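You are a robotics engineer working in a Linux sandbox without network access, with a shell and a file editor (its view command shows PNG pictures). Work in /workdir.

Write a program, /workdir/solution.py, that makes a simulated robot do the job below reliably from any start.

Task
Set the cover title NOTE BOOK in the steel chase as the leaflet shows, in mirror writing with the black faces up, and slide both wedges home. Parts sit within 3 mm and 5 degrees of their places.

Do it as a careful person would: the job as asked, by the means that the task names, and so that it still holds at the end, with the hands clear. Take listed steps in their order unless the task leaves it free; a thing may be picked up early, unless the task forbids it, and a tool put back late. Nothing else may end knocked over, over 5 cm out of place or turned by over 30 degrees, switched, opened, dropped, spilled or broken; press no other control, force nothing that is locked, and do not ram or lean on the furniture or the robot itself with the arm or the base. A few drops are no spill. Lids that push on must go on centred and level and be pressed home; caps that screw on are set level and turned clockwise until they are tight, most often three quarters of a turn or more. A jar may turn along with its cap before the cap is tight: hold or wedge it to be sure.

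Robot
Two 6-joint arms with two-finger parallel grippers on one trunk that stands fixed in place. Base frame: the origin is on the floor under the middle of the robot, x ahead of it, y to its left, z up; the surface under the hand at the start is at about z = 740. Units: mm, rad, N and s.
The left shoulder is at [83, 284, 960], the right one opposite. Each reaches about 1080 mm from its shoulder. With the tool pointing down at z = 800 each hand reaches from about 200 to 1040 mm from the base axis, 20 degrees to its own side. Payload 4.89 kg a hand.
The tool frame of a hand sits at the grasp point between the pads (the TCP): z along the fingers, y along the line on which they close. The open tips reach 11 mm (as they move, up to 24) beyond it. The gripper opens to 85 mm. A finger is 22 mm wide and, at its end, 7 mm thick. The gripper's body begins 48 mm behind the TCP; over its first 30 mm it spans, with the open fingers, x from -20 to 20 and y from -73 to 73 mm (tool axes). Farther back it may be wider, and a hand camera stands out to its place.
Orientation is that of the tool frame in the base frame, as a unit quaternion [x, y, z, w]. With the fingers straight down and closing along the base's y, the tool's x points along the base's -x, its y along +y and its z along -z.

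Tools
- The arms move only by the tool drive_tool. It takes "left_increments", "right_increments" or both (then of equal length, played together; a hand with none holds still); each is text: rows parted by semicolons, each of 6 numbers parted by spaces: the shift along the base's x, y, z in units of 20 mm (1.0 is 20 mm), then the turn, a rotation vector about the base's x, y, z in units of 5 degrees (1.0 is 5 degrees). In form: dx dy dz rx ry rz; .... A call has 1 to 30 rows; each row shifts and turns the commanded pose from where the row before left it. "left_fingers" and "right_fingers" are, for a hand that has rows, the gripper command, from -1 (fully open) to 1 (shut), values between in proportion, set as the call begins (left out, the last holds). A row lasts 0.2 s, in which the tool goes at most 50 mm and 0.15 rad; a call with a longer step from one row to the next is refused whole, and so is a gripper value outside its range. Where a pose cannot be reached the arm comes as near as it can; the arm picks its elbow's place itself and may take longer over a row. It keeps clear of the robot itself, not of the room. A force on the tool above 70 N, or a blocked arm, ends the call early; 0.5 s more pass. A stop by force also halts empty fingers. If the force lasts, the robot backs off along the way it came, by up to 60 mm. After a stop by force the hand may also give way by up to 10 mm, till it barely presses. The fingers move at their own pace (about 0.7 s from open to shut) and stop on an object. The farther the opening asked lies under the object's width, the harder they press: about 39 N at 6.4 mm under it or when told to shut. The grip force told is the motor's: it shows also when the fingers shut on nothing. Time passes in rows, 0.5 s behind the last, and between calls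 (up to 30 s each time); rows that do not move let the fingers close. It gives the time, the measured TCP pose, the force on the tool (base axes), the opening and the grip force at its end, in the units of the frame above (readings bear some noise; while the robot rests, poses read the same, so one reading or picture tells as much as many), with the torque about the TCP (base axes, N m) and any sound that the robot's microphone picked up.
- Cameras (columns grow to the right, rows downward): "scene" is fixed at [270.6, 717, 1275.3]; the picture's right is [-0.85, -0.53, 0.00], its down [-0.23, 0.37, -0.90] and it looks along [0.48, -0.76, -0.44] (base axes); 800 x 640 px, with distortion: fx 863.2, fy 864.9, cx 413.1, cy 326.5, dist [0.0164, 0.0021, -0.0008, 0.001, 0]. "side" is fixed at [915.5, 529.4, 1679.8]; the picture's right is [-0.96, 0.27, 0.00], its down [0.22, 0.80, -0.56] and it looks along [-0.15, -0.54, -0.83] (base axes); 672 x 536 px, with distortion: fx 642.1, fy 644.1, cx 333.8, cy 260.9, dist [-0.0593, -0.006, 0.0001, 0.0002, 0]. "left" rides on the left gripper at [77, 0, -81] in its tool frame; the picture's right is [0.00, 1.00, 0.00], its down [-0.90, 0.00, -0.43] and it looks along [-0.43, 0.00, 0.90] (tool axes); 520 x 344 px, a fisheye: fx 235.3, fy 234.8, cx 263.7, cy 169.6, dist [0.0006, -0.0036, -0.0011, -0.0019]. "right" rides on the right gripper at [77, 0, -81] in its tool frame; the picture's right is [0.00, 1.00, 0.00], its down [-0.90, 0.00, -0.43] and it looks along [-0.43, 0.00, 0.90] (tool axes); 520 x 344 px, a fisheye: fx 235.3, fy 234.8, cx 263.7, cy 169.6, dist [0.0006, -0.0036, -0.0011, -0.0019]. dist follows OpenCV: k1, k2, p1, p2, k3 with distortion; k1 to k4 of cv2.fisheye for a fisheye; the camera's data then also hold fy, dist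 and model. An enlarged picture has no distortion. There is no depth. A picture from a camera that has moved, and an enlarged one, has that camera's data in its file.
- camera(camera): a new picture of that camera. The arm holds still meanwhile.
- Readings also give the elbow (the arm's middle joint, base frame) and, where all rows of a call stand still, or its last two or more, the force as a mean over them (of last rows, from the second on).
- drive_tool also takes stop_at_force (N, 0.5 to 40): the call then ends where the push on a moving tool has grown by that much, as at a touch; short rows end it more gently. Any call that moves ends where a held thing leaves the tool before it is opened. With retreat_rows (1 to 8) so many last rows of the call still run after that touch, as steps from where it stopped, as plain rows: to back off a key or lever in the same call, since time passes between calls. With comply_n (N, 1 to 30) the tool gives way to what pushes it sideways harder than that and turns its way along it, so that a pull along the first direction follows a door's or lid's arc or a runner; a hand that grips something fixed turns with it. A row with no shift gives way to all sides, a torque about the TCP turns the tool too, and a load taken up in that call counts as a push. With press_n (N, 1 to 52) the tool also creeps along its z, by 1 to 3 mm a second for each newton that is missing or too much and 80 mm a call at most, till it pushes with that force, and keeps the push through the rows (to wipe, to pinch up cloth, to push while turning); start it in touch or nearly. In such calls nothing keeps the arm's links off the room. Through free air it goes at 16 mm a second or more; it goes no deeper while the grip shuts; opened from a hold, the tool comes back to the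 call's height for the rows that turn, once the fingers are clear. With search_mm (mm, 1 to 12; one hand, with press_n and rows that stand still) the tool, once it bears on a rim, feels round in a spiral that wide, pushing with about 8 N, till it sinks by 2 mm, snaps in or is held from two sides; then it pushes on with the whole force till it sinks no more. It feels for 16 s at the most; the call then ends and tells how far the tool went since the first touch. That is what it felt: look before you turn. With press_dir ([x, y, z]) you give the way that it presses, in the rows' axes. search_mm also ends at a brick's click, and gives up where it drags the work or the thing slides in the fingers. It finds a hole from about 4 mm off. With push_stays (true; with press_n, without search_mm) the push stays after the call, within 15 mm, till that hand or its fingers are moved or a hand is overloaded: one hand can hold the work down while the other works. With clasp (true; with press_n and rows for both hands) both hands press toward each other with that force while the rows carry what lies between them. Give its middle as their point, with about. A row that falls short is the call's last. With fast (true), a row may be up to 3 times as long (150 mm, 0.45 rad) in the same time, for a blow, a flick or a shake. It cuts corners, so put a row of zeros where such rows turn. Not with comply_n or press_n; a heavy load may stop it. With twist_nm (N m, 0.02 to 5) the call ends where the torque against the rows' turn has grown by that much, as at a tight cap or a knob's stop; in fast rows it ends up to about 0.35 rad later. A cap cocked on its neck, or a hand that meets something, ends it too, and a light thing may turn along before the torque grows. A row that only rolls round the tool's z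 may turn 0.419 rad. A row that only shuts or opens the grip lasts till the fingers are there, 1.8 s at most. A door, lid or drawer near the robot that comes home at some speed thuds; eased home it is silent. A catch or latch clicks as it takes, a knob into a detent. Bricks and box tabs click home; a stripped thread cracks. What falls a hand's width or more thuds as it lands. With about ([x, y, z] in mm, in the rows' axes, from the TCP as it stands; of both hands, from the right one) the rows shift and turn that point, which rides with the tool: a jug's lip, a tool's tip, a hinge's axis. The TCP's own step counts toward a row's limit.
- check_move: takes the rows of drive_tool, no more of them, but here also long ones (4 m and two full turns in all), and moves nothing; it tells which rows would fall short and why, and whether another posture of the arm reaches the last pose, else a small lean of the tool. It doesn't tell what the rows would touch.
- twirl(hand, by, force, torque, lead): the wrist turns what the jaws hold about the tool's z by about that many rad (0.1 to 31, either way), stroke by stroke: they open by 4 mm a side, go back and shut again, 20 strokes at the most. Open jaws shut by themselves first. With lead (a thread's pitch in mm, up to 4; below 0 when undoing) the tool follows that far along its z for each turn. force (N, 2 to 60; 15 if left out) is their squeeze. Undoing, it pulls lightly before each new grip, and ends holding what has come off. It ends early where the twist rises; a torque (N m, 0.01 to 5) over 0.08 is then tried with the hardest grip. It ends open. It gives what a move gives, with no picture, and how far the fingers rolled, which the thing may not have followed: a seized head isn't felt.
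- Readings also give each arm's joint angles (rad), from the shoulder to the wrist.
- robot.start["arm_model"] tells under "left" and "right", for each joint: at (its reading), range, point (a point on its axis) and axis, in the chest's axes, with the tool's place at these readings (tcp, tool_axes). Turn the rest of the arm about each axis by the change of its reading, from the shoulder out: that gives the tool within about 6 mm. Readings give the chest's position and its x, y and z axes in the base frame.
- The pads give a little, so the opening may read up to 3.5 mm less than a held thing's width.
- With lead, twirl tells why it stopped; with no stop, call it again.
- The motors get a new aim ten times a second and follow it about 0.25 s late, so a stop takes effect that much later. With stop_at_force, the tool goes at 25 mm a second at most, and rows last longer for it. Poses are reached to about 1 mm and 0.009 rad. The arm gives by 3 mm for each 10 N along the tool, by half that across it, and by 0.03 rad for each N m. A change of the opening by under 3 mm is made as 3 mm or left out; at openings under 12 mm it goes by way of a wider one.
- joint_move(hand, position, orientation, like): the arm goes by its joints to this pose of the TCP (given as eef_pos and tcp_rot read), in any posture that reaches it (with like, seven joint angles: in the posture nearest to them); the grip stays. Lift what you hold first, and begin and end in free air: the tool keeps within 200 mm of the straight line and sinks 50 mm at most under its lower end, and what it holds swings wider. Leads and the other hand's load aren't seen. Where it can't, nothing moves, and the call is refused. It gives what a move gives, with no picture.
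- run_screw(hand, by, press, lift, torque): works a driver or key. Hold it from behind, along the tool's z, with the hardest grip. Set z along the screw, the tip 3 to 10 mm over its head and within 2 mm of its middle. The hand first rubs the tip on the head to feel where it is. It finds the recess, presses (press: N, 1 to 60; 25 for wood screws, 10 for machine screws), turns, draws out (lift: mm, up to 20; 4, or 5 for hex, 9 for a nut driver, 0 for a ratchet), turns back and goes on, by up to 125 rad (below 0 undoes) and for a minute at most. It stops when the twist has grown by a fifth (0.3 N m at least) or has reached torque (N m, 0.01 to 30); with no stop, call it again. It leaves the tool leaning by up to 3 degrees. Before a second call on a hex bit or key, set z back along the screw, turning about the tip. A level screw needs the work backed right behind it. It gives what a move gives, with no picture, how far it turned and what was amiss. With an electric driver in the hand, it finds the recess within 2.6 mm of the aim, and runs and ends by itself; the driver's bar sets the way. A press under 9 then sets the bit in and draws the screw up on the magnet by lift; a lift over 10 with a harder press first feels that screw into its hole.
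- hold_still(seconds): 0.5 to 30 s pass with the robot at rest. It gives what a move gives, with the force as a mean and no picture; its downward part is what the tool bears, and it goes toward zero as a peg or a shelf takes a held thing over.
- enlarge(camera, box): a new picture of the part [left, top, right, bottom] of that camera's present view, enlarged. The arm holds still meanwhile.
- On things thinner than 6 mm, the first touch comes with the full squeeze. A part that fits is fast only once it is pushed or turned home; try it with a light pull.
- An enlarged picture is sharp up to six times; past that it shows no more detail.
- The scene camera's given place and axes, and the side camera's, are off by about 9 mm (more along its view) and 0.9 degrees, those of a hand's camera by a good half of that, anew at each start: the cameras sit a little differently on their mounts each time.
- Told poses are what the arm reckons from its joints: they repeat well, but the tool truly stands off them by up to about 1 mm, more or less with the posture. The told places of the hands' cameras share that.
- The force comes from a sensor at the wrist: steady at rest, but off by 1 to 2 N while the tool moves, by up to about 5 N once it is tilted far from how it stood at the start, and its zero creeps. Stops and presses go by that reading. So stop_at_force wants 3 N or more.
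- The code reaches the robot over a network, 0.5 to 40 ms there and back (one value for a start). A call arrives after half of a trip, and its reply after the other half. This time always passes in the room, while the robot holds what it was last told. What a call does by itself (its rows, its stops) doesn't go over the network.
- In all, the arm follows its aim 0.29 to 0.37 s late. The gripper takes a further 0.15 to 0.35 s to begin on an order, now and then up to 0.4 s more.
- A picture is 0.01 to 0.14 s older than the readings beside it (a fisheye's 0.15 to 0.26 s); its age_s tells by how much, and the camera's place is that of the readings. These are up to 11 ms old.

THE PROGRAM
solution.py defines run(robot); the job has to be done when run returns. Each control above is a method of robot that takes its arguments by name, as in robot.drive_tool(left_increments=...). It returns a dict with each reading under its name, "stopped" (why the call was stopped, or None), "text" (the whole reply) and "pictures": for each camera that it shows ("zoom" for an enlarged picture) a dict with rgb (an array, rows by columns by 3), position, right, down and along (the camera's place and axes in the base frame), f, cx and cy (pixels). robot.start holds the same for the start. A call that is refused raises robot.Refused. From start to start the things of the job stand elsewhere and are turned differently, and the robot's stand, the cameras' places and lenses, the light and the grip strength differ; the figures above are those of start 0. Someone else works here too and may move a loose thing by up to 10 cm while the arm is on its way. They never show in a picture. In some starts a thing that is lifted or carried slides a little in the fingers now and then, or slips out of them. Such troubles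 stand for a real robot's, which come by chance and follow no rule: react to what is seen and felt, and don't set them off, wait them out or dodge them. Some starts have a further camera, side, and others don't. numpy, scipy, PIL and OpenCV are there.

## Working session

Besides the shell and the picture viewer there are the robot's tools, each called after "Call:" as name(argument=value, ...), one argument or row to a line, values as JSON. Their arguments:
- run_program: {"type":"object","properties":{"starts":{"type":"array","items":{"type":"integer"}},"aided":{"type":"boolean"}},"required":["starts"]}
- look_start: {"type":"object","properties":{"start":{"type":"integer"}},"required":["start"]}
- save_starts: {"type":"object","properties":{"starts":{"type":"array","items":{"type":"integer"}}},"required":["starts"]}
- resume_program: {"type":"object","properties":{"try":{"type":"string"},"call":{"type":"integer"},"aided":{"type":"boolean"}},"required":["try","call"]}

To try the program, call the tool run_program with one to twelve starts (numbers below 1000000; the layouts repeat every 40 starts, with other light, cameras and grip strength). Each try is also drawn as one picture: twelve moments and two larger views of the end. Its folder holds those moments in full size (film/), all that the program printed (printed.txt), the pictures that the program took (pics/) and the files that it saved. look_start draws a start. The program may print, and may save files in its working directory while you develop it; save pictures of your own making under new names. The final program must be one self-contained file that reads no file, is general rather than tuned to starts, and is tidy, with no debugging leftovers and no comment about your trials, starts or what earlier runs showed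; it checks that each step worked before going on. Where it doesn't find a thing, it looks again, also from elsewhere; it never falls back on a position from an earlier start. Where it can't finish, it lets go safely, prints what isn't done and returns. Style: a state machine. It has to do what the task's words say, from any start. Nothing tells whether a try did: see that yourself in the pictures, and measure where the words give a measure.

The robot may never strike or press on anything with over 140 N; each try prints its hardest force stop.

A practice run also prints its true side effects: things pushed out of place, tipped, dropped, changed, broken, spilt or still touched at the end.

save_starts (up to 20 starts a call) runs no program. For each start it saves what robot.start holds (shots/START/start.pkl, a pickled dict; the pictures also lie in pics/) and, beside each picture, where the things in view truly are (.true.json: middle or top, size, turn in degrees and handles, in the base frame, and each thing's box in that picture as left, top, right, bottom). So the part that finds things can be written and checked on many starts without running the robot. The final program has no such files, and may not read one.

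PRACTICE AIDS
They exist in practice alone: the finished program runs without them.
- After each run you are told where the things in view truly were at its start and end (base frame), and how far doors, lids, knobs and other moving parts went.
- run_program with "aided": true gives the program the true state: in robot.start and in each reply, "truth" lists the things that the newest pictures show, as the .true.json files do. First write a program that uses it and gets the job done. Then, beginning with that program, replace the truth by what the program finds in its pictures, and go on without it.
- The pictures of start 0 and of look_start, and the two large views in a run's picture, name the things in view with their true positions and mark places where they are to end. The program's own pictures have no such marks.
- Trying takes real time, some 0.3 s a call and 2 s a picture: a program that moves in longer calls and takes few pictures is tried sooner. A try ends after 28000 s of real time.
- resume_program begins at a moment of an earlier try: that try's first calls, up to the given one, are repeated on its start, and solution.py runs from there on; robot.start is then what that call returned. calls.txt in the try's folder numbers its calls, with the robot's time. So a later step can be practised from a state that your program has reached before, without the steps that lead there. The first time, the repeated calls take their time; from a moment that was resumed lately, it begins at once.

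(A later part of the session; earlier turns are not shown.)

View /workdir/runs/003_start0/pics/001_zoom.png

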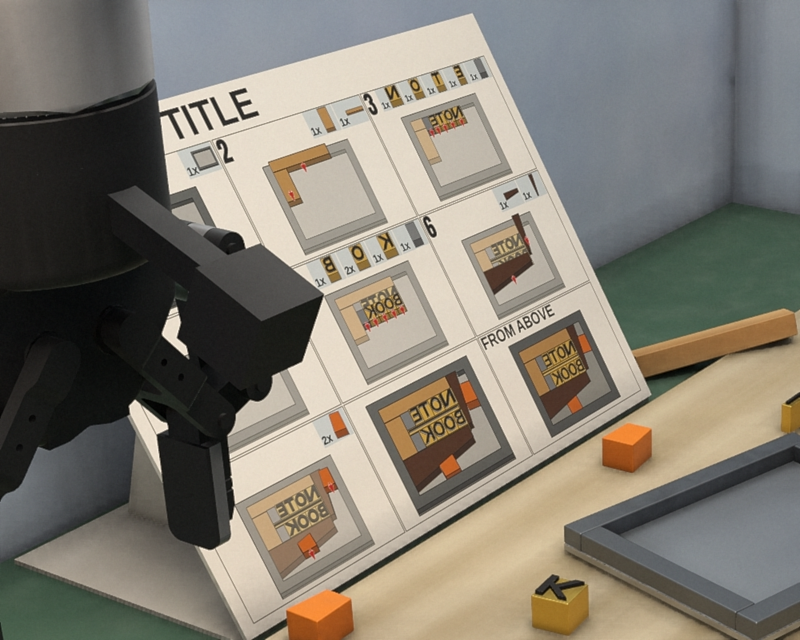

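View /workdir/runs/003_start0/pics/004_right.png

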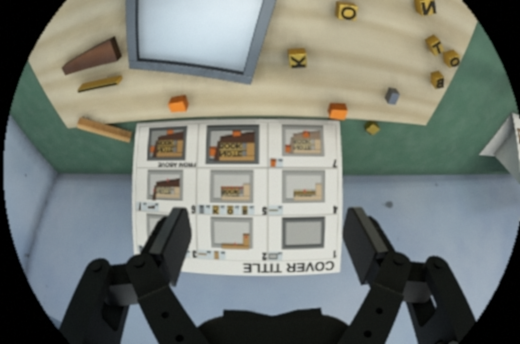

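View /workdir/runs/003_start0/pics/005_zoom.png

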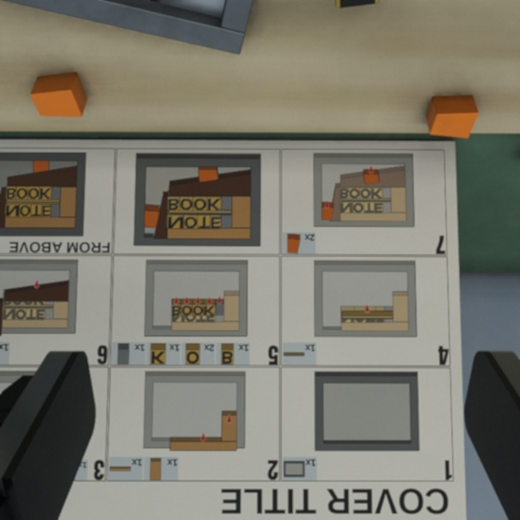

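View /workdir/runs/003_start0/film.png

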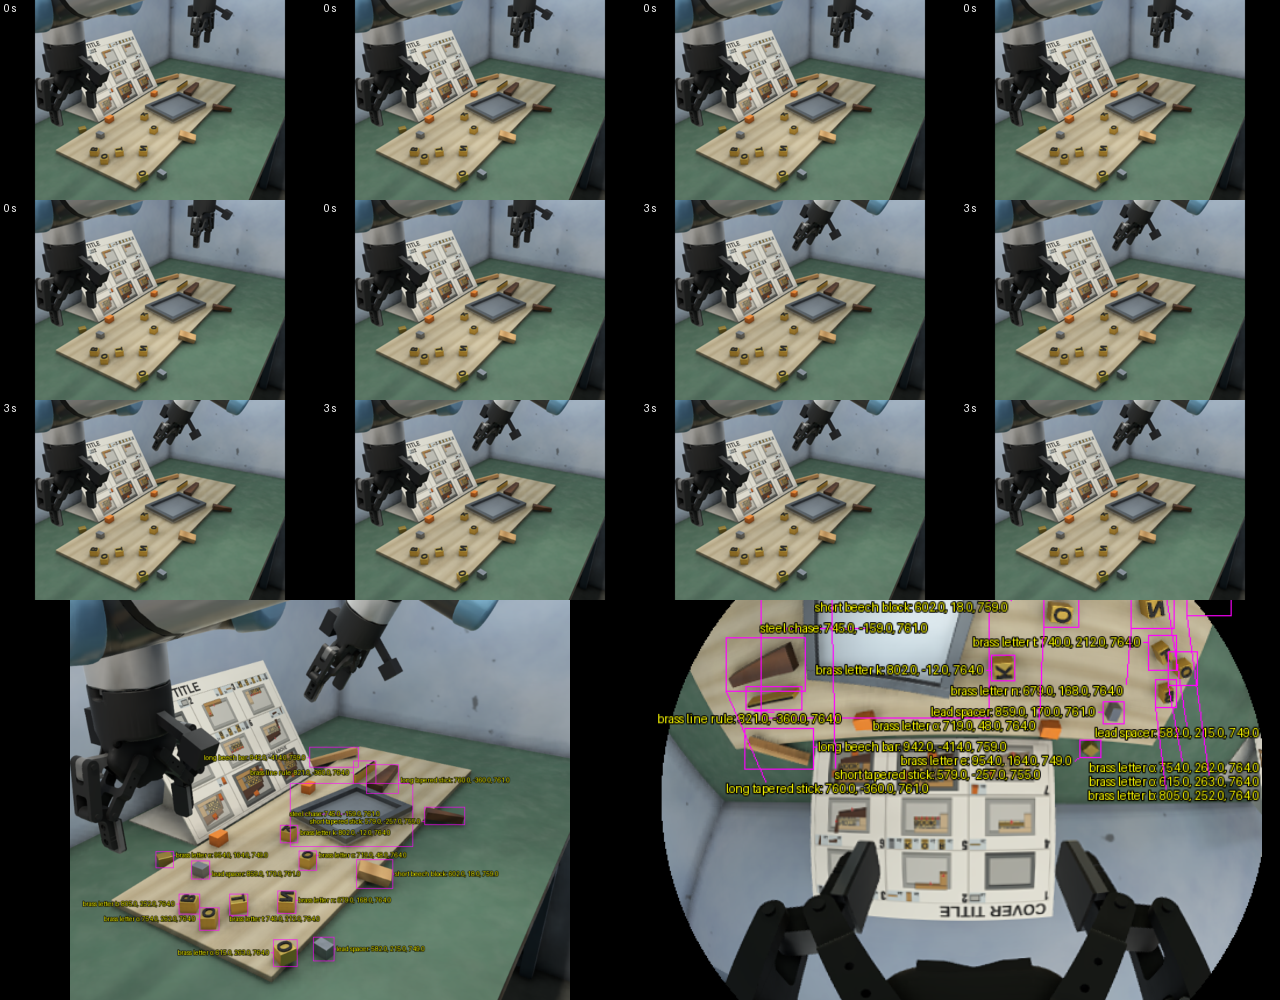

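```bash
cd /workdir; mkdir -p dev; cat > dev/summ.py <<'EOF'
import json,glob,pickle,numpy as np
for s in range(40):
    things={}
    for f in glob.glob(f'shots/{s}/pics/*.true.json'):
        for t in json.load(open(f))['things']:
            things[(t['name'],tuple(t['centre']))]=t
    st=pickle.load(open(f'shots/{s}/start.pkl','rb'))
    print('== start',s,list(st['pictures'].keys()),st['left_eef_pos'],st['right_eef_pos'],st['chest position'],len(things), st['pictures']['scene']['position'])
    if s<40:
        for k,t in sorted(things.items()):
            if t['tilt']>0 or 'chase' in t['name'] or s<4: print('   ',t['name'],t['centre'],t['size'],t['yaw'],t['tilt'],t['foot_top_z'],[ (a,b) for a,b in t.items() if a not in('name','centre','size','yaw','tilt','foot_top_z','box')])
EOF
python3 dev/summ.py
cat > solution.py <<'EOF'
import numpy as np
def run(robot):
    r = robot.drive_tool(right_increments=";".join(["0.5 0.5 -0.3 0 -0.8 0"]*10), right_fingers=-1)
    print(r['text'])
    r = robot.camera(camera="right")
    for b in ([130,60,260,190],[200,60,330,190],[260,60,390,190],[130,140,260,270],[200,140,330,270],[260,140,390,270]):
        r = robot.enlarge(camera="right", box=b)
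EOF
```

```text
== start 0 ['scene', 'right', 'left', 'side'] [690.3, 390.2, 1002.5] [648.5, -159.2, 1041.6] [0.1, -0.0, 960.0] 16 [ 270.6  717.  1275.3]
    brass letter b [805.0, 252.0, 764.0] [19.0, 25.0, 23.0] 117.0 0 [752.0, 775.0] []
    brass letter e [954.0, 164.0, 749.0] [18.0, 25.0, 23.0] -64.0 90 [740.0, 757.0] []
    brass letter k [802.0, -12.0, 764.0] [24.0, 25.0, 23.0] 8.0 0 [752.0, 775.0] []
    brass letter n [679.0, 168.0, 764.0] [26.0, 25.0, 23.0] 118.0 0 [752.0, 775.0] []
    brass letter o [615.0, 263.0, 764.0] [22.0, 25.0, 23.0] -25.0 0 [752.0, 775.0] []
    brass letter o [719.0, 48.0, 764.0] [22.0, 25.0, 23.0] -177.0 0 [752.0, 775.0] []
    brass letter o [754.0, 262.0, 764.0] [22.0, 25.0, 23.0] 32.0 0 [752.0, 775.0] []
    brass letter t [740.0, 212.0, 764.0] [20.0, 25.0, 23.0] 137.0 0 [752.0, 775.0] []
    brass line rule [821.0, -360.0, 764.0] [101.0, 8.0, 23.0] -90.0 0 [752.0, 775.0] []
    lead spacer [582.0, 215.0, 749.0] [17.0, 25.0, 19.0] 80.0 0 [740.0, 759.0] []
    lead spacer [859.0, 170.0, 761.0] [17.0, 25.0, 19.0] -90.0 0 [752.0, 771.0] []
    long beech bar [942.0, -414.0, 759.0] [133.0, 20.0, 18.0] -126.0 12 [740.0, 778.0] []
    long tapered stick [760.0, -360.0, 761.0] [132.0, 41.0, 18.0] -90.0 0 [752.0, 770.0] []
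    short beech block [602.0, 18.0, 759.0] [30.0, 58.0, 18.0] 113.0 19 [740.0, 777.0] []
    short tapered stick [579.0, -257.0, 755.0] [21.0, 78.0, 18.0] -60.0 10 [740.0, 771.0] []
    steel chase [745.0, -159.0, 761.0] [202.0, 162.0, 19.0] 76.0 0 [752.0, 771.0] []
== start 1 ['scene', 'right', 'left', 'side'] [623.5, 168.4, 1008.1] [588.1, -238.5, 1068.2] [-0.1, 0.1, 960.0] 16 [ 215.8  897.7 1264.1]
    brass letter b [756.0, 153.0, 764.0] [19.0, 25.0, 23.0] -49.0 0 [752.0, 775.0] []
    brass letter e [819.0, 126.0, 764.0] [18.0, 25.0, 23.0] -88.0 0 [752.0, 775.0] []
    brass letter k [857.0, -120.0, 764.0] [24.0, 25.0, 23.0] 127.0 0 [752.0, 775.0] []
    brass letter n [625.0, 150.0, 764.0] [26.0, 25.0, 23.0] -92.0 0 [752.0, 775.0] []
    brass letter o [594.0, -28.0, 752.0] [22.0, 25.0, 23.0] 70.0 0 [740.0, 763.0] []
    brass letter o [779.0, 7.0, 764.0] [22.0, 25.0, 23.0] -54.0 0 [752.0, 775.0] []
    brass letter o [906.0, 51.0, 764.0] [22.0, 25.0, 23.0] -23.0 0 [752.0, 775.0] []
    brass letter t [731.0, 99.0, 764.0] [20.0, 25.0, 23.0] -49.0 0 [752.0, 775.0] []
    brass line rule [824.0, -488.0, 764.0] [101.0, 8.0, 23.0] 88.0 0 [752.0, 775.0] []
    lead spacer [669.0, 45.0, 761.0] [17.0, 25.0, 19.0] -170.0 0 [752.0, 771.0] []
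    lead spacer [869.0, 135.0, 761.0] [17.0, 25.0, 19.0] -34.0 0 [752.0, 771.0] []
    long beech bar [920.0, -514.0, 761.0] [133.0, 20.0, 18.0] -84.0 0 [752.0, 770.0] []
    long tapered stick [760.0, -460.0, 761.0] [132.0, 41.0, 18.0] -90.0 0 [752.0, 770.0] []
    short beech block [694.0, -472.0, 761.0] [30.0, 58.0, 18.0] 9.0 0 [752.0, 770.0] []
    short tapered stick [590.0, -322.0, 757.0] [21.0, 78.0, 18.0] -74.0 12 [740.0, 774.0] []
    steel chase [730.0, -263.0, 761.0] [202.0, 162.0, 19.0] -88.0 0 [752.0, 771.0] []
== start 2 ['scene', 'right', 'left', 'side'] [534.4, 169.8, 1037.5] [583.3, -225.5, 1101.3] [0.0, -0.0, 959.9] 16 [ 230.2  915.2 1328.7]
    brass letter b [776.0, 170.0, 764.0] [19.0, 25.0, 23.0] -120.0 0 [752.0, 775.0] []
    brass letter e [787.0, 211.0, 764.0] [18.0, 25.0, 23.0] -76.0 0 [752.0, 775.0] []
    brass letter k [904.0, 28.0, 764.0] [24.0, 25.0, 23.0] -132.0 0 [752.0, 775.0] []
    brass letter n [628.0, -91.0, 753.0] [26.0, 25.0, 23.0] 71.0 90 [740.0, 765.0] []
    brass letter o [704.0, 211.0, 764.0] [22.0, 25.0, 23.0] 90.0 0 [752.0, 775.0] []
    brass letter o [849.0, 97.0, 764.0] [22.0, 25.0, 23.0] -105.0 0 [752.0, 775.0] []
    brass letter o [861.0, 186.0, 764.0] [22.0, 25.0, 23.0] 69.0 0 [752.0, 775.0] []
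    brass letter t [880.0, 142.0, 764.0] [20.0, 25.0, 23.0] -92.0 0 [752.0, 775.0] []
    brass line rule [872.0, -455.0, 764.0] [101.0, 8.0, 23.0] -97.0 0 [752.0, 775.0] []
    lead spacer [630.0, 75.0, 749.0] [17.0, 25.0, 19.0] 174.0 0 [740.0, 759.0] []
    lead spacer [923.0, 138.0, 761.0] [17.0, 25.0, 19.0] -2.0 0 [752.0, 771.0] []
    long beech bar [948.0, -484.0, 761.0] [133.0, 20.0, 18.0] 60.0 0 [752.0, 770.0] []
    long tapered stick [811.0, -410.0, 761.0] [132.0, 41.0, 18.0] -90.0 0 [752.0, 770.0] []
    short beech block [721.0, -476.0, 761.0] [30.0, 58.0, 18.0] -61.0 0 [752.0, 770.0] []
    short tapered stick [621.0, -253.0, 749.0] [21.0, 78.0, 18.0] -127.0 0 [740.0, 758.0] []
    steel chase [781.0, -170.0, 761.0] [202.0, 162.0, 19.0] -90.0 0 [752.0, 771.0] []
== start 3 ['scene', 'right', 'left', 'side'] [575.9, 182.9, 998.7] [567.0, -210.4, 1090.3] [0.1, 0.1, 960.1] 16 [ 306.3  620.  1072. ]
    brass letter b [789.0, 89.0, 764.0] [19.0, 25.0, 23.0] 14.0 0 [752.0, 775.0] []
    brass letter e [730.0, 208.0, 764.0] [18.0, 25.0, 23.0] 102.0 0 [752.0, 775.0] []
    brass letter k [883.0, 8.0, 764.0] [24.0, 25.0, 23.0] 37.0 0 [752.0, 775.0] []
    brass letter n [588.0, -249.0, 753.0] [26.0, 25.0, 23.0] 29.0 90 [740.0, 766.0] []
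    brass letter o [633.0, -14.0, 764.0] [22.0, 25.0, 23.0] -113.0 0 [752.0, 775.0] []
    brass letter o [773.0, 149.0, 764.0] [22.0, 25.0, 23.0] -85.0 0 [752.0, 775.0] []
    brass letter o [844.0, 206.0, 764.0] [22.0, 25.0, 23.0] -135.0 0 [752.0, 775.0] []
    brass letter t [902.0, 99.0, 764.0] [20.0, 25.0, 23.0] 11.0 0 [752.0, 775.0] []
    brass line rule [856.0, -409.0, 764.0] [101.0, 8.0, 23.0] 28.0 0 [752.0, 775.0] []
    lead spacer [618.0, -65.0, 761.0] [17.0, 25.0, 19.0] 166.0 0 [752.0, 771.0] []
    lead spacer [852.0, 115.0, 761.0] [17.0, 25.0, 19.0] 28.0 0 [752.0, 771.0] []
    long beech bar [824.0, -519.0, 761.0] [133.0, 20.0, 18.0] -167.0 0 [752.0, 770.0] []
    long tapered stick [724.0, -347.0, 761.0] [132.0, 41.0, 18.0] 143.0 0 [752.0, 770.0] []
    short beech block [576.0, -396.0, 749.0] [30.0, 58.0, 18.0] 34.0 0 [740.0, 758.0] []
    short tapered stick [638.0, -486.0, 761.0] [21.0, 78.0, 18.0] 155.0 0 [752.0, 770.0] []
    steel chase [731.0, -170.0, 761.0] [202.0, 162.0, 19.0] -90.0 0 [752.0, 771.0] []
== start 4 ['scene', 'right', 'left', 'side'] [533.0, 172.9, 1096.3] [637.3, -381.1, 1021.3] [-0.2, -0.1, 960.1] 16 [ 113.7  529.  1163.6]
    brass letter o [485.0, -155.0, 751.0] [22.0, 25.0, 23.0] -6.0 90 [740.0, 762.0] []
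    short beech block [484.0, -223.0, 755.0] [30.0, 58.0, 18.0] -49.0 12 [740.0, 771.0] []
    steel chase [631.0, -220.0, 761.0] [202.0, 162.0, 19.0] -90.0 0 [752.0, 771.0] []
== start 5 ['scene', 'right', 'left', 'side'] [588.7, 114.9, 1034.0] [507.3, -238.8, 1036.2] [-0.0, 0.2, 959.8] 16 [ 270.1  560.9 1129.7]
    brass letter n [531.0, -60.0, 753.0] [26.0, 25.0, 23.0] 63.0 90 [740.0, 765.0] []
    short beech block [533.0, -417.0, 755.0] [30.0, 58.0, 18.0] 133.0 12 [740.0, 771.0] []
    steel chase [666.0, -250.0, 761.0] [202.0, 162.0, 19.0] 180.0 0 [752.0, 771.0] []
== start 6 ['scene', 'right', 'left', 'side'] [652.1, 227.1, 1060.7] [558.5, -313.3, 997.8] [-0.1, 0.2, 960.1] 16 [ 286.6  627.  1210.7]
    brass letter e [907.0, 82.0, 753.0] [18.0, 25.0, 23.0] 105.0 90 [740.0, 765.0] []
    brass letter n [539.0, -240.0, 753.0] [26.0, 25.0, 23.0] -147.0 90 [740.0, 766.0] []
    brass letter o [536.0, 197.0, 751.0] [22.0, 25.0, 23.0] -24.0 90 [740.0, 762.0] []
    steel chase [681.0, -170.0, 761.0] [202.0, 162.0, 19.0] -90.0 0 [752.0, 771.0] []
== start 7 ['scene', 'right', 'left', 'side'] [559.1, 370.5, 1053.6] [553.2, -215.8, 1020.1] [0.1, -0.1, 960.2] 16 [ 143.1 1043.6 1286.9]
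    brass letter n [582.0, 206.0, 753.0] [26.0, 25.0, 23.0] -67.0 90 [740.0, 765.0] []
    brass letter t [961.0, 206.0, 753.0] [20.0, 25.0, 23.0] 99.0 90 [740.0, 765.0] []
    short beech block [591.0, -335.0, 755.0] [30.0, 58.0, 18.0] -162.0 33 [740.0, 771.0] []
    steel chase [715.0, -55.0, 761.0] [202.0, 162.0, 19.0] 87.0 0 [752.0, 771.0] []
== start 8 ['scene', 'right', 'left', 'side'] [582.1, 251.1, 1025.4] [596.8, -155.6, 1092.4] [0.0, -0.1, 960.0] 16 [ 226.6  637.2 1222.4]
    steel chase [681.0, -70.0, 761.0] [202.0, 162.0, 19.0] -90.0 0 [752.0, 771.0] []
== start 9 ['scene', 'right', 'left', 'side'] [653.4, 300.3, 1070.6] [532.9, -173.3, 1086.0] [-0.0, -0.1, 960.0] 16 [ -77.1  871.9 1203.4]
    short tapered stick [608.0, -329.0, 760.0] [21.0, 78.0, 18.0] 65.0 18 [740.0, 781.0] []
    steel chase [731.0, -70.0, 761.0] [202.0, 162.0, 19.0] -90.0 0 [752.0, 771.0] []
== start 10 ['scene', 'right', 'left', 'side'] [559.7, 392.8, 1073.2] [545.1, -130.8, 1029.6] [-0.1, 0.2, 959.9] 16 [ 178.2  632.2 1286.2]
    brass letter b [945.0, 216.0, 758.0] [19.0, 25.0, 23.0] 52.0 32 [739.0, 776.0] []
    short beech block [583.0, -307.0, 755.0] [30.0, 58.0, 18.0] -145.0 28 [740.0, 770.0] []
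    steel chase [731.0, -70.0, 761.0] [202.0, 162.0, 19.0] -90.0 0 [752.0, 771.0] []
== start 11 ['scene', 'right', 'left', 'side'] [722.4, 337.5, 993.5] [514.3, -222.4, 1048.5] [-0.0, 0.1, 960.0] 16 [  94.4  583.8 1070.9]
    steel chase [781.0, -220.0, 761.0] [202.0, 162.0, 19.0] -90.0 0 [752.0, 771.0] []
== start 12 ['scene', 'right', 'left', 'side'] [554.2, 85.1, 1089.2] [488.1, -275.9, 1087.1] [0.0, -0.2, 960.1] 16 [ 307.7  446.8 1210.1]
    steel chase [677.0, -289.0, 761.0] [202.0, 162.0, 19.0] -19.0 0 [752.0, 771.0] []
== start 13 ['scene', 'right', 'left', 'side'] [525.8, 193.0, 1074.9] [522.7, -202.6, 1098.3] [-0.1, -0.0, 959.9] 16 [ 200.5  494.1 1216.8]
    brass letter e [861.0, 97.0, 753.0] [18.0, 25.0, 23.0] -102.0 90 [740.0, 765.0] []
    brass letter n [496.0, -16.0, 757.0] [26.0, 25.0, 23.0] 172.0 36 [740.0, 774.0] []
    long beech bar [835.0, -466.0, 760.0] [133.0, 20.0, 18.0] 6.0 10 [740.0, 781.0] []
    short beech block [496.0, -286.0, 757.0] [30.0, 58.0, 18.0] 104.0 16 [740.0, 774.0] []
    steel chase [631.0, -170.0, 761.0] [202.0, 162.0, 19.0] -90.0 0 [752.0, 771.0] []
== start 14 ['scene', 'right', 'left', 'side'] [569.2, 256.5, 1032.9] [523.9, -199.2, 1023.6] [0.0, -0.1, 959.9] 16 [ 154.1 -664.5 1258. ]
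    steel chase [731.0, -120.0, 761.0] [202.0, 162.0, 19.0] -90.0 0 [752.0, 771.0] []
== start 15 ['scene', 'right', 'left', 'side'] [598.2, 226.4, 1070.4] [521.9, -204.8, 1088.0] [0.0, -0.1, 960.0] 16 [ 183.3  550.6 1251.1]
    short tapered stick [524.0, -156.0, 755.0] [21.0, 78.0, 18.0] -112.0 10 [739.0, 770.0] []
    steel chase [681.0, -170.0, 761.0] [202.0, 162.0, 19.0] -90.0 0 [752.0, 771.0] []
== start 16 ['scene', 'right', 'left', 'side'] [619.8, 326.2, 1088.6] [539.0, -153.7, 1018.0] [0.0, -0.1, 959.8] 16 [ 410.3  705.8 1171.2]
    steel chase [831.0, -120.0, 761.0] [202.0, 162.0, 19.0] -90.0 0 [752.0, 771.0] []
== start 17 ['scene', 'right', 'left', 'side'] [555.9, 242.3, 1069.9] [584.7, -238.5, 1005.4] [0.1, 0.1, 959.9] 16 [ 264.2  658.1 1091.8]
    short beech block [546.0, -210.0, 756.0] [30.0, 58.0, 18.0] -164.0 21 [740.0, 772.0] []
    short tapered stick [542.0, -352.0, 757.0] [21.0, 78.0, 18.0] -68.0 12 [740.0, 774.0] []
    steel chase [681.0, -120.0, 761.0] [202.0, 162.0, 19.0] -90.0 0 [752.0, 771.0] []
== start 18 ['scene', 'right', 'left', 'side'] [585.3, 186.3, 1016.7] [653.6, -264.0, 1071.1] [0.0, -0.0, 960.0] 16 [ 214.5  572.6 1163.4]
    brass letter o [482.0, -107.0, 753.0] [22.0, 25.0, 23.0] 117.0 90 [740.0, 765.0] []
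    short tapered stick [490.0, -430.0, 756.0] [21.0, 78.0, 18.0] -41.0 14 [740.0, 773.0] []
    steel chase [631.0, -170.0, 761.0] [202.0, 162.0, 19.0] -90.0 0 [752.0, 771.0] []
== start 19 ['scene', 'right', 'left', 'side'] [526.0, 193.8, 1056.3] [559.6, -292.2, 1096.2] [-0.2, 0.0, 960.1] 16 [ 232.4  887.6 1286.8]
    brass letter o [958.0, 37.0, 751.0] [22.0, 25.0, 23.0] 119.0 90 [740.0, 762.0] []
    steel chase [731.0, -220.0, 761.0] [202.0, 162.0, 19.0] -90.0 0 [752.0, 771.0] []
== start 20 ['scene', 'right', 'left', 'side'] [543.2, 138.3, 1046.9] [664.6, -401.2, 1068.1] [0.2, -0.0, 960.1] 16 [ 329.2  561.4 1129.5]
    brass letter n [531.0, 23.0, 753.0] [26.0, 25.0, 23.0] -114.0 90 [740.0, 765.0] []
    short beech block [542.0, -347.0, 756.0] [30.0, 58.0, 18.0] -124.0 14 [740.0, 773.0] []
    steel chase [681.0, -270.0, 761.0] [202.0, 162.0, 19.0] -90.0 0 [752.0, 771.0] []
== start 21 ['scene', 'right', 'left', 'side'] [619.3, 124.3, 1058.8] [594.9, -301.7, 1059.6] [0.1, -0.0, 960.1] 16 [ 428.2  580.8 1082.2]
    brass letter n [590.0, -53.0, 753.0] [26.0, 25.0, 23.0] 110.0 90 [740.0, 766.0] []
    steel chase [731.0, -270.0, 761.0] [202.0, 162.0, 19.0] -90.0 0 [752.0, 771.0] []
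== start 22 ['scene', 'right', 'left', 'side'] [677.7, 384.2, 1060.1] [503.5, -245.9, 1087.6] [-0.2, 0.1, 960.0] 16 [ 117.9  605.9 1272.6]
    brass letter e [956.0, 169.0, 753.0] [18.0, 25.0, 23.0] -115.0 90 [740.0, 765.0] []
    long beech bar [942.0, -430.0, 759.0] [133.0, 20.0, 18.0] -139.0 11 [740.0, 778.0] []
    short beech block [599.0, -306.0, 758.0] [30.0, 58.0, 18.0] 80.0 17 [740.0, 775.0] []
    steel chase [731.0, -120.0, 761.0] [202.0, 162.0, 19.0] -90.0 0 [752.0, 771.0] []
== start 23 ['scene', 'right', 'left', 'side'] [649.4, 462.4, 1022.4] [651.2, -184.4, 1048.2] [0.0, -0.2, 960.0] 16 [ -39.6 1006.5 1351. ]
    brass letter b [907.0, 203.0, 753.0] [19.0, 25.0, 23.0] -77.0 90 [740.0, 765.0] []
    steel chase [681.0, -70.0, 761.0] [202.0, 162.0, 19.0] -90.0 0 [752.0, 771.0] []
== start 24 ['scene', 'right', 'left', 'side'] [548.0, 118.1, 1022.4] [543.8, -291.2, 1073.5] [0.0, -0.0, 959.9] 16 [ 138.5  490.3 1106.9]
    brass letter n [479.0, -138.0, 753.0] [26.0, 25.0, 23.0] -159.0 90 [740.0, 766.0] []
    brass letter o [494.0, -64.0, 756.0] [22.0, 25.0, 23.0] -114.0 34 [740.0, 773.0] []
    steel chase [631.0, -270.0, 761.0] [202.0, 162.0, 19.0] -90.0 0 [752.0, 771.0] []
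== start 25 ['scene', 'right', 'left', 'side'] [684.6, 347.6, 1044.2] [626.1, -161.4, 1078.7] [0.1, 0.1, 960.1] 16 [  99.9  657.5 1187.9]
    brass line rule [860.0, -382.0, 744.0] [101.0, 8.0, 23.0] 75.0 90 [740.0, 748.0] []
    lead spacer [490.0, 278.0, 748.0] [17.0, 25.0, 19.0] 71.0 90 [740.0, 757.0] []
    short beech block [501.0, -191.0, 758.0] [30.0, 58.0, 18.0] -51.0 18 [740.0, 776.0] []
    steel chase [631.0, -70.0, 761.0] [202.0, 162.0, 19.0] -90.0 0 [752.0, 771.0] []
== start 26 ['scene', 'right', 'left', 'side'] [699.0, 290.5, 995.0] [624.6, -243.9, 1012.0] [-0.1, -0.2, 960.1] 16 [ 163.  -655.5 1189.2]
    brass letter o [647.0, -5.0, 758.0] [22.0, 25.0, 23.0] 123.0 30 [739.0, 776.0] []
    steel chase [781.0, -120.0, 761.0] [202.0, 162.0, 19.0] -90.0 0 [752.0, 771.0] []
== start 27 ['scene', 'right', 'left', 'side'] [568.6, 182.0, 1051.4] [556.8, -280.0, 1062.5] [-0.2, -0.1, 959.9] 16 [  78.6  505.4 1226.2]
    brass letter o [485.0, 177.0, 751.0] [22.0, 25.0, 23.0] 169.0 90 [740.0, 762.0] []
    short beech block [488.0, -245.0, 755.0] [30.0, 58.0, 18.0] -4.0 90 [740.0, 770.0] []
    short tapered stick [509.0, -413.0, 761.0] [21.0, 78.0, 18.0] 134.0 22 [740.0, 782.0] []
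    steel chase [631.0, -170.0, 761.0] [202.0, 162.0, 19.0] -90.0 0 [752.0, 771.0] []
== start 28 ['scene', 'right', 'left', 'side'] [608.1, 259.7, 1065.0] [635.8, -407.9, 1101.5] [-0.0, 0.1, 960.0] 16 [ 379.7  630.1 1152.8]
    brass letter n [644.0, 85.0, 757.0] [26.0, 25.0, 23.0] -33.0 39 [739.0, 774.0] []
    brass letter o [638.0, -113.0, 751.0] [22.0, 25.0, 23.0] 21.0 90 [740.0, 762.0] []
    steel chase [780.0, -236.0, 761.0] [202.0, 162.0, 19.0] -177.0 0 [752.0, 771.0] []
== start 29 ['scene', 'right', 'left', 'side'] [531.4, 178.1, 1025.7] [611.7, -337.8, 1002.9] [0.1, -0.1, 960.1] 16 [ 238.3  514.2 1097.6]
    short beech block [536.0, -489.0, 755.0] [30.0, 58.0, 18.0] -153.0 29 [740.0, 770.0] []
    short tapered stick [532.0, -205.0, 744.0] [21.0, 78.0, 18.0] -79.0 90 [727.0, 761.0] []
    steel chase [681.0, -220.0, 761.0] [202.0, 162.0, 19.0] -90.0 0 [752.0, 771.0] []
== start 30 ['scene', 'right', 'left', 'side'] [499.9, 254.3, 1057.5] [660.4, -264.7, 1071.7] [-0.1, 0.1, 959.9] 16 [  98.1  966.3 1160.8]
    steel chase [681.0, -120.0, 761.0] [202.0, 162.0, 19.0] -90.0 0 [752.0, 771.0] []
== start 31 ['scene', 'right', 'left', 'side'] [548.9, 114.0, 1048.4] [514.0, -391.1, 1046.4] [0.1, -0.0, 959.8] 16 [ -68.3 1130.7 1473.1]
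    brass letter b [856.0, 24.0, 749.0] [19.0, 25.0, 23.0] 157.0 90 [740.0, 759.0] []
    brass letter n [486.0, 61.0, 753.0] [26.0, 25.0, 23.0] 74.0 90 [740.0, 765.0] []
    steel chase [616.0, -301.0, 761.0] [202.0, 162.0, 19.0] 176.0 0 [752.0, 771.0] []
== start 32 ['scene', 'right', 'left', 'side'] [616.5, 113.8, 996.4] [502.2, -249.1, 1085.0] [0.1, 0.2, 959.9] 16 [ -41.1  756.8 1249.7]
    brass letter n [583.0, -52.0, 753.0] [26.0, 25.0, 23.0] 99.0 90 [740.0, 765.0] []
    short beech block [585.0, -446.0, 756.0] [30.0, 58.0, 18.0] -56.0 12 [740.0, 771.0] []
    short tapered stick [571.0, -264.0, 750.0] [21.0, 78.0, 18.0] -128.0 90 [740.0, 761.0] []
    steel chase [731.0, -220.0, 761.0] [202.0, 162.0, 19.0] -90.0 0 [752.0, 771.0] []
== start 33 ['scene', 'right', 'left', 'side'] [548.2, 118.1, 1018.5] [664.3, -444.5, 1035.7] [-0.0, 0.1, 960.0] 16 [ 389.8  537.8 1073.3]
    brass letter n [633.0, -268.0, 753.0] [26.0, 25.0, 23.0] -21.0 90 [740.0, 766.0] []
    lead spacer [641.0, 25.0, 748.0] [17.0, 25.0, 19.0] -161.0 90 [740.0, 757.0] []
    long beech bar [987.0, -561.0, 760.0] [133.0, 20.0, 18.0] 51.0 13 [740.0, 780.0] []
    steel chase [781.0, -270.0, 761.0] [202.0, 162.0, 19.0] -90.0 0 [752.0, 771.0] []
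== start 34 ['scene', 'right', 'left', 'side'] [681.3, 428.4, 1011.1] [629.7, -212.6, 1074.2] [0.1, 0.1, 960.2] 16 [  76.6  658.3 1210.7]
    lead spacer [487.0, 1.0, 753.0] [17.0, 25.0, 19.0] 114.0 90 [740.0, 765.0] []
    short tapered stick [485.0, -171.0, 750.0] [21.0, 78.0, 18.0] 94.0 90 [740.0, 761.0] []
    steel chase [640.0, -108.0, 761.0] [202.0, 162.0, 19.0] -89.0 0 [752.0, 771.0] []
== start 35 ['scene', 'right', 'left', 'side'] [580.6, 136.6, 1033.0] [564.4, -311.4, 1010.2] [0.1, 0.2, 959.9] 16 [ 297.5  509.8 1096.8]
    brass letter n [541.0, -20.0, 753.0] [26.0, 25.0, 23.0] 70.0 90 [740.0, 765.0] []
    lead spacer [539.0, 33.0, 748.0] [17.0, 25.0, 19.0] -29.0 90 [740.0, 757.0] []
    short beech block [537.0, -333.0, 755.0] [30.0, 58.0, 18.0] 39.0 13 [740.0, 771.0] []
    steel chase [681.0, -270.0, 761.0] [202.0, 162.0, 19.0] -90.0 0 [752.0, 771.0] []
== start 36 ['scene', 'right', 'left', 'side'] [642.6, 295.4, 1036.1] [627.9, -257.0, 1092.8] [0.1, -0.1, 960.0] 16 [ 237.5 1006.4 1263.5]
    short beech block [657.0, -304.0, 760.0] [30.0, 58.0, 18.0] 62.0 22 [740.0, 781.0] []
    steel chase [781.0, -70.0, 761.0] [202.0, 162.0, 19.0] -90.0 0 [752.0, 771.0] []
== start 37 ['scene', 'right', 'left', 'side'] [501.2, 252.8, 1058.9] [534.2, -169.4, 1018.4] [0.0, -0.1, 960.0] 16 [ 368.9  683.7 1062.3]
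    brass letter t [907.0, 151.0, 753.0] [20.0, 25.0, 23.0] -82.0 90 [740.0, 765.0] []
    short beech block [544.0, -192.0, 757.0] [30.0, 58.0, 18.0] 110.0 15 [740.0, 774.0] []
    short tapered stick [530.0, -265.0, 755.0] [21.0, 78.0, 18.0] -56.0 10 [740.0, 771.0] []
    steel chase [681.0, -120.0, 761.0] [202.0, 162.0, 19.0] -90.0 0 [752.0, 771.0] []
== start 38 ['scene', 'right', 'left', 'side'] [530.4, 180.7, 1073.6] [644.3, -220.7, 1022.4] [-0.0, -0.2, 959.9] 16 [ 183.1  585.7 1245.4]
    brass letter n [499.0, 77.0, 759.0] [26.0, 25.0, 23.0] -53.0 30 [739.0, 778.0] []
    brass letter o [482.0, -237.0, 753.0] [22.0, 25.0, 23.0] -110.0 90 [740.0, 765.0] []
    steel chase [631.0, -170.0, 761.0] [202.0, 162.0, 19.0] -90.0 0 [752.0, 771.0] []
== start 39 ['scene', 'right', 'left', 'side'] [596.5, 317.2, 1035.7] [567.1, -187.1, 1009.3] [-0.2, 0.0, 960.0] 16 [ 254.2  693.9 1064.8]
    short beech block [547.0, -150.0, 755.0] [30.0, 58.0, 18.0] 5.0 32 [740.0, 771.0] []
    steel chase [681.0, -70.0, 761.0] [202.0, 162.0, 19.0] -90.0 0 [752.0, 771.0] []
```

Call:
run_program(
  starts=[0],
)

```text
start 0: the program ran to its end; ended at 3 s after 8 calls; force stops 0; side effects: none; picture: runs/004_start0/film.png
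truly, at the start (base frame, mm): steel chase middle [745.0, -159.0, 761.0], turned 76.0 degrees; long beech bar middle [942.0, -414.0, 759.0], turned -126.0 degrees; short beech block middle [602.0, 18.0, 759.0], turned 113.0 degrees; lead spacer middle [582.0, 215.0, 749.0], turned 80.0 degrees; brass letter e middle [954.0, 164.0, 749.0], turned -64.0 degrees; brass letter t middle [740.0, 212.0, 764.0], turned 137.0 degrees; brass letter o middle [754.0, 262.0, 764.0], turned 32.0 degrees; brass letter n middle [679.0, 168.0, 764.0], turned 118.0 degrees; lead spacer middle [859.0, 170.0, 761.0], turned -90.0 degrees; brass letter k middle [802.0, -12.0, 764.0], turned 8.0 degrees; brass letter o middle [719.0, 48.0, 764.0], turned -177.0 degrees; brass letter o middle [615.0, 263.0, 764.0], turned -25.0 degrees; brass letter b middle [805.0, 252.0, 764.0], turned 117.0 degrees; brass line rule middle [821.0, -360.0, 764.0], turned -90.0 degrees; short tapered stick middle [579.0, -257.0, 755.0], turned -60.0 degrees; long tapered stick middle [760.0, -360.0, 761.0], turned -90.0 degrees
truly, at the end (base frame, mm): steel chase middle [745.0, -159.0, 761.0], turned 76.0 degrees; long beech bar middle [942.0, -414.0, 759.0], turned -126.0 degrees; short beech block middle [602.0, 18.0, 759.0], turned 113.0 degrees; lead spacer middle [582.0, 215.0, 749.0], turned 80.0 degrees; brass letter e middle [954.0, 164.0, 749.0], turned -64.0 degrees; brass letter t middle [740.0, 212.0, 764.0], turned 137.0 degrees; brass letter o middle [754.0, 262.0, 764.0], turned 32.0 degrees; brass letter n middle [679.0, 168.0, 764.0], turned 118.0 degrees; lead spacer middle [859.0, 170.0, 761.0], turned -90.0 degrees; brass letter k middle [802.0, -12.0, 764.0], turned 8.0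 degrees; brass letter o middle [719.0, 48.0, 764.0], turned -177.0 degrees; brass letter o middle [615.0, 263.0, 764.0], turned -25.0 degrees; brass letter b middle [805.0, 252.0, 764.0], turned 117.0 degrees; brass line rule middle [821.0, -360.0, 764.0], turned -90.0 degrees; short tapered stick middle [579.0, -257.0, 755.0], turned -60.0 degrees; long tapered stick middle [760.0, -360.0, 761.0], turned -90.0 degrees
time: 2.7
left_eef_pos: [690.3, 390.2, 1002.5]
left_tcp_rot: [0.0, 1.0, 0.0, 0.0]
left_wrist_force: [0.0, 0.1, 0.0]
left_torque: [-0.02, -0.01, 0.0]
left_opening: 85.2
left_finger_force: 0.1
left_joint angles: [-0.166, 0.34, 0.0, 1.531, 1.873, 1.571, -0.166]
left_elbow: [201.0, 437.0, 1361.1]
right_eef_pos: [748.1, -59.0, 981.6]
right_tcp_rot: [-0.003, 0.939, -0.002, 0.343]
right_wrist_force: [-0.9, -0.1, -0.6]
right_torque: [0.02, -0.17, -0.02]
right_opening: 85.2
right_finger_force: 0.3
right_joint angles: [0.387, 0.553, 0.0, 1.6, 2.815, 1.819, 0.297]
right_elbow: [264.0, -329.0, 1321.8]
right joints allow a turn about the tool's z of: [2.618, -3.316]
chest position: [0.1, -0.0, 960.0]
chest axes: [[1.0, 0.0, 0.0], [0.0, 1.0, 0.0], [0.0, 0.0, 1.0]]
```

```bash
cd /workdir; ls runs/004_start0/pics; python3 -c "
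from PIL import Image
import glob
fs=sorted(glob.glob('runs/004_start0/pics/*zoom.png'))
ims=[Image.open(f).rotate(180) for f in fs]
W=Image.new('RGB',(520*3,1040))
for i,im in enumerate(ims):
    W.paste(im,((2-i%3)*520,(1-i//3)*520))
W.save('dev/leaf.png')
"
```

```text
000_left.json
000_left.png
000_right.json
000_right.png
000_scene.json
000_scene.png
000_side.json
000_side.png
002_right.json
002_right.png
003_zoom.json
003_zoom.png
004_zoom.json
004_zoom.png
005_zoom.json
005_zoom.png
006_zoom.json
006_zoom.png
007_zoom.json
007_zoom.png
008_zoom.json
008_zoom.png
```

View /workdir/dev/leaf.png

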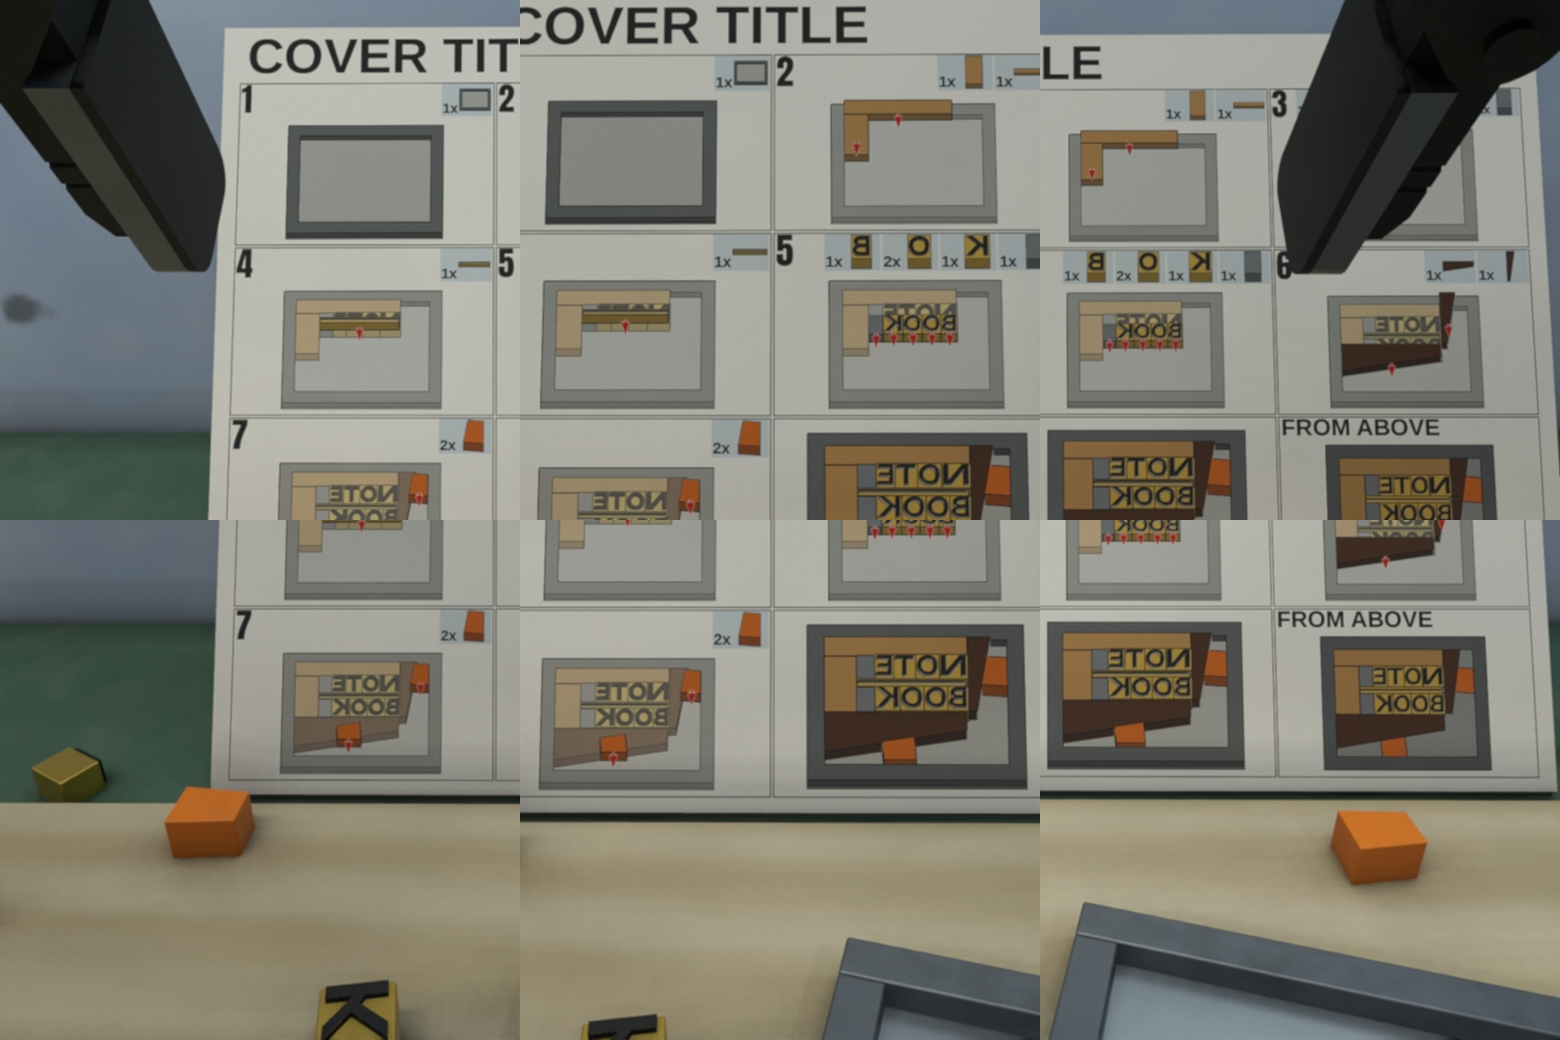

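```bash
cd /workdir; cat > solution.py <<'EOF'
import numpy as np
from scipy.spatial.transform import Rotation as R
def goto(robot, st, hand, p, rot, **kw):
    p0=np.array(st[hand+'_eef_pos']); r0=R.from_quat(st[hand+'_tcp_rot'])
    d=np.array(p)-p0; rv=(rot*r0.inv()).as_rotvec()
    n=int(max(2,np.ceil(np.linalg.norm(d)/40),np.ceil(np.linalg.norm(rv)/0.13)))
    row=" ".join("%.5f"%v for v in np.r_[d/n/20, np.degrees(rv)/n/5])
    return robot.drive_tool(**{hand+'_increments':";".join([row]*n)},**kw)
DOWN=R.from_quat([0,1,0,0])
def proj(pic,P):
    d=np.array(P)-pic['position']; x,y,z=d@pic['right'],d@pic['down'],d@pic['along']
    r=np.hypot(x,y); th=np.arctan2(r,z)
    return pic['cx']+pic['f']*th*x/r, pic['cy']+pic['f']*th*y/r
def zoom(robot,pic,P,h):
    u,v=proj(pic,P)
    return robot.enlarge(camera='right',box=[int(u-h),int(v-h),int(u+h),int(v+h)])
def run(robot):
    st=robot.start
    st=goto(robot,st,'right',[880,-160,900],R.from_euler('y',-30,degrees=True)*DOWN)
    print(st['text'])
    pic=robot.camera(camera='right')['pictures']['right']
    for b in ([200,60,320,180],[210,100,310,200],[290,100,400,210]):
        robot.enlarge(camera='right',box=b)
    st=goto(robot,st,'right',[800,-160,900],R.from_euler('y',25,degrees=True)*DOWN)
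    pic=robot.camera(camera='right')['pictures']['right']
    robot.enlarge(camera='right',box=[110,20,410,320])
    st=goto(robot,st,'right',[840,-360,880],R.from_euler('y',25,degrees=True)*DOWN)
    pic=robot.camera(camera='right')['pictures']['right']
    robot.enlarge(camera='right',box=[140,20,400,280])
EOF
```

```text
(no output)
```

Call:
run_program(
  starts=[0],
)

```text
start 0: the program ran to its end; ended at 6 s after 11 calls; force stops 0; side effects: none; picture: runs/005_start0/film.png
truly, at the start (base frame, mm): steel chase middle [745.0, -159.0, 761.0], turned 76.0 degrees; long beech bar middle [942.0, -414.0, 759.0], turned -126.0 degrees; short beech block middle [602.0, 18.0, 759.0], turned 113.0 degrees; lead spacer middle [582.0, 215.0, 749.0], turned 80.0 degrees; brass letter e middle [954.0, 164.0, 749.0], turned -64.0 degrees; brass letter t middle [740.0, 212.0, 764.0], turned 137.0 degrees; brass letter o middle [754.0, 262.0, 764.0], turned 32.0 degrees; brass letter n middle [679.0, 168.0, 764.0], turned 118.0 degrees; lead spacer middle [859.0, 170.0, 761.0], turned -90.0 degrees; brass letter k middle [802.0, -12.0, 764.0], turned 8.0 degrees; brass letter o middle [719.0, 48.0, 764.0], turned -177.0 degrees; brass letter o middle [615.0, 263.0, 764.0], turned -25.0 degrees; brass letter b middle [805.0, 252.0, 764.0], turned 117.0 degrees; brass line rule middle [821.0, -360.0, 764.0], turned -90.0 degrees; short tapered stick middle [579.0, -257.0, 755.0], turned -60.0 degrees; long tapered stick middle [760.0, -360.0, 761.0], turned -90.0 degrees
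truly, at the end (base frame, mm): steel chase middle [745.0, -159.0, 761.0], turned 76.0 degrees; long beech bar middle [942.0, -414.0, 759.0], turned -126.0 degrees; short beech block middle [602.0, 18.0, 759.0], turned 113.0 degrees; lead spacer middle [582.0, 215.0, 749.0], turned 80.0 degrees; brass letter e middle [954.0, 164.0, 749.0], turned -64.0 degrees; brass letter t middle [740.0, 212.0, 764.0], turned 137.0 degrees; brass letter o middle [754.0, 262.0, 764.0], turned 32.0 degrees; brass letter n middle [679.0, 168.0, 764.0], turned 118.0 degrees; lead spacer middle [859.0, 170.0, 761.0], turned -90.0 degrees; brass letter k middle [802.0, -12.0, 764.0], turned 8.0 degrees; brass letter o middle [719.0, 48.0, 764.0], turned -177.0 degrees; brass letter o middle [615.0, 263.0, 764.0], turned -25.0 degrees; brass letter b middle [805.0, 252.0, 764.0], turned 117.0 degrees; brass line rule middle [821.0, -360.0, 764.0], turned -90.0 degrees; short tapered stick middle [579.0, -257.0, 755.0], turned -60.0 degrees; long tapered stick middle [760.0, -360.0, 761.0], turned -90.0 degrees
time: 2.2
left_eef_pos: [690.3, 390.2, 1002.6]
left_tcp_rot: [0.0, 1.0, 0.0, 0.0]
left_wrist_force: [0.1, 0.0, 0.4]
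left_torque: [0.0, 0.03, 0.01]
left_opening: 85.2
left_finger_force: 0.1
left_joint angles: [-0.166, 0.34, 0.0, 1.531, 1.873, 1.571, -0.166]
left_elbow: [201.0, 437.0, 1361.1]
right_eef_pos: [879.9, -160.4, 900.3]
right_tcp_rot: [0.0, 0.966, 0.0, 0.259]
right_wrist_force: [-0.4, -0.8, -0.3]
right_torque: [0.08, -0.1, 0.06]
right_opening: 85.2
right_finger_force: 0.3
right_joint angles: [0.175, 0.805, 0.0, 1.286, 2.606, 1.658, 0.152]
right_elbow: [360.0, -360.0, 1254.8]
right joints allow a turn about the tool's z of: [2.793, -3.142]
chest position: [0.1, -0.1, 960.0]
chest axes: [[1.0, 0.0001, 0.0001], [-0.0001, 1.0, 0.0001], [-0.0001, -0.0001, 1.0]]
```

```bash
cd /workdir; ls runs/005_start0/pics; cat > dev/mont.py <<'EOF'
import sys
from PIL import Image, ImageDraw
def mont(fs,out,cols=3,size=None,label=True):
    ims=[Image.open(f).convert('RGB') if isinstance(f,str) else f for f in fs]
    if size: ims=[im.resize((size,int(im.height*size/im.width)),Image.LANCZOS) for im in ims]
    w=max(i.width for i in ims);h=max(i.height for i in ims)
    rows=(len(ims)+cols-1)//cols
    W=Image.new('RGB',(w*cols,h*rows))
    for i,im in enumerate(ims):
        W.paste(im,((i%cols)*w,(i//cols)*h))
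        if label and isinstance(fs[i],str): ImageDraw.Draw(W).text(((i%cols)*w+3,(i//cols)*h+3),fs[i][-34:],fill=(255,255,0))
    W.save(out)
if __name__=='__main__':
    mont(sys.argv[4:],sys.argv[1],int(sys.argv[2]),int(sys.argv[3]) or None)
EOF
python3 dev/mont.py dev/m.png 3 0 runs/005_start0/pics/*zoom.png runs/005_start0/pics/007_right.png
```

```text
000_left.json
000_left.png
000_right.json
000_right.png
000_scene.json
000_scene.png
000_side.json
000_side.png
002_right.json
002_right.png
003_zoom.json
003_zoom.png
004_zoom.json
004_zoom.png
005_zoom.json
005_zoom.png
007_right.json
007_right.png
008_zoom.json
008_zoom.png
011_right.json
011_right.png
012_zoom.json
012_zoom.png
```

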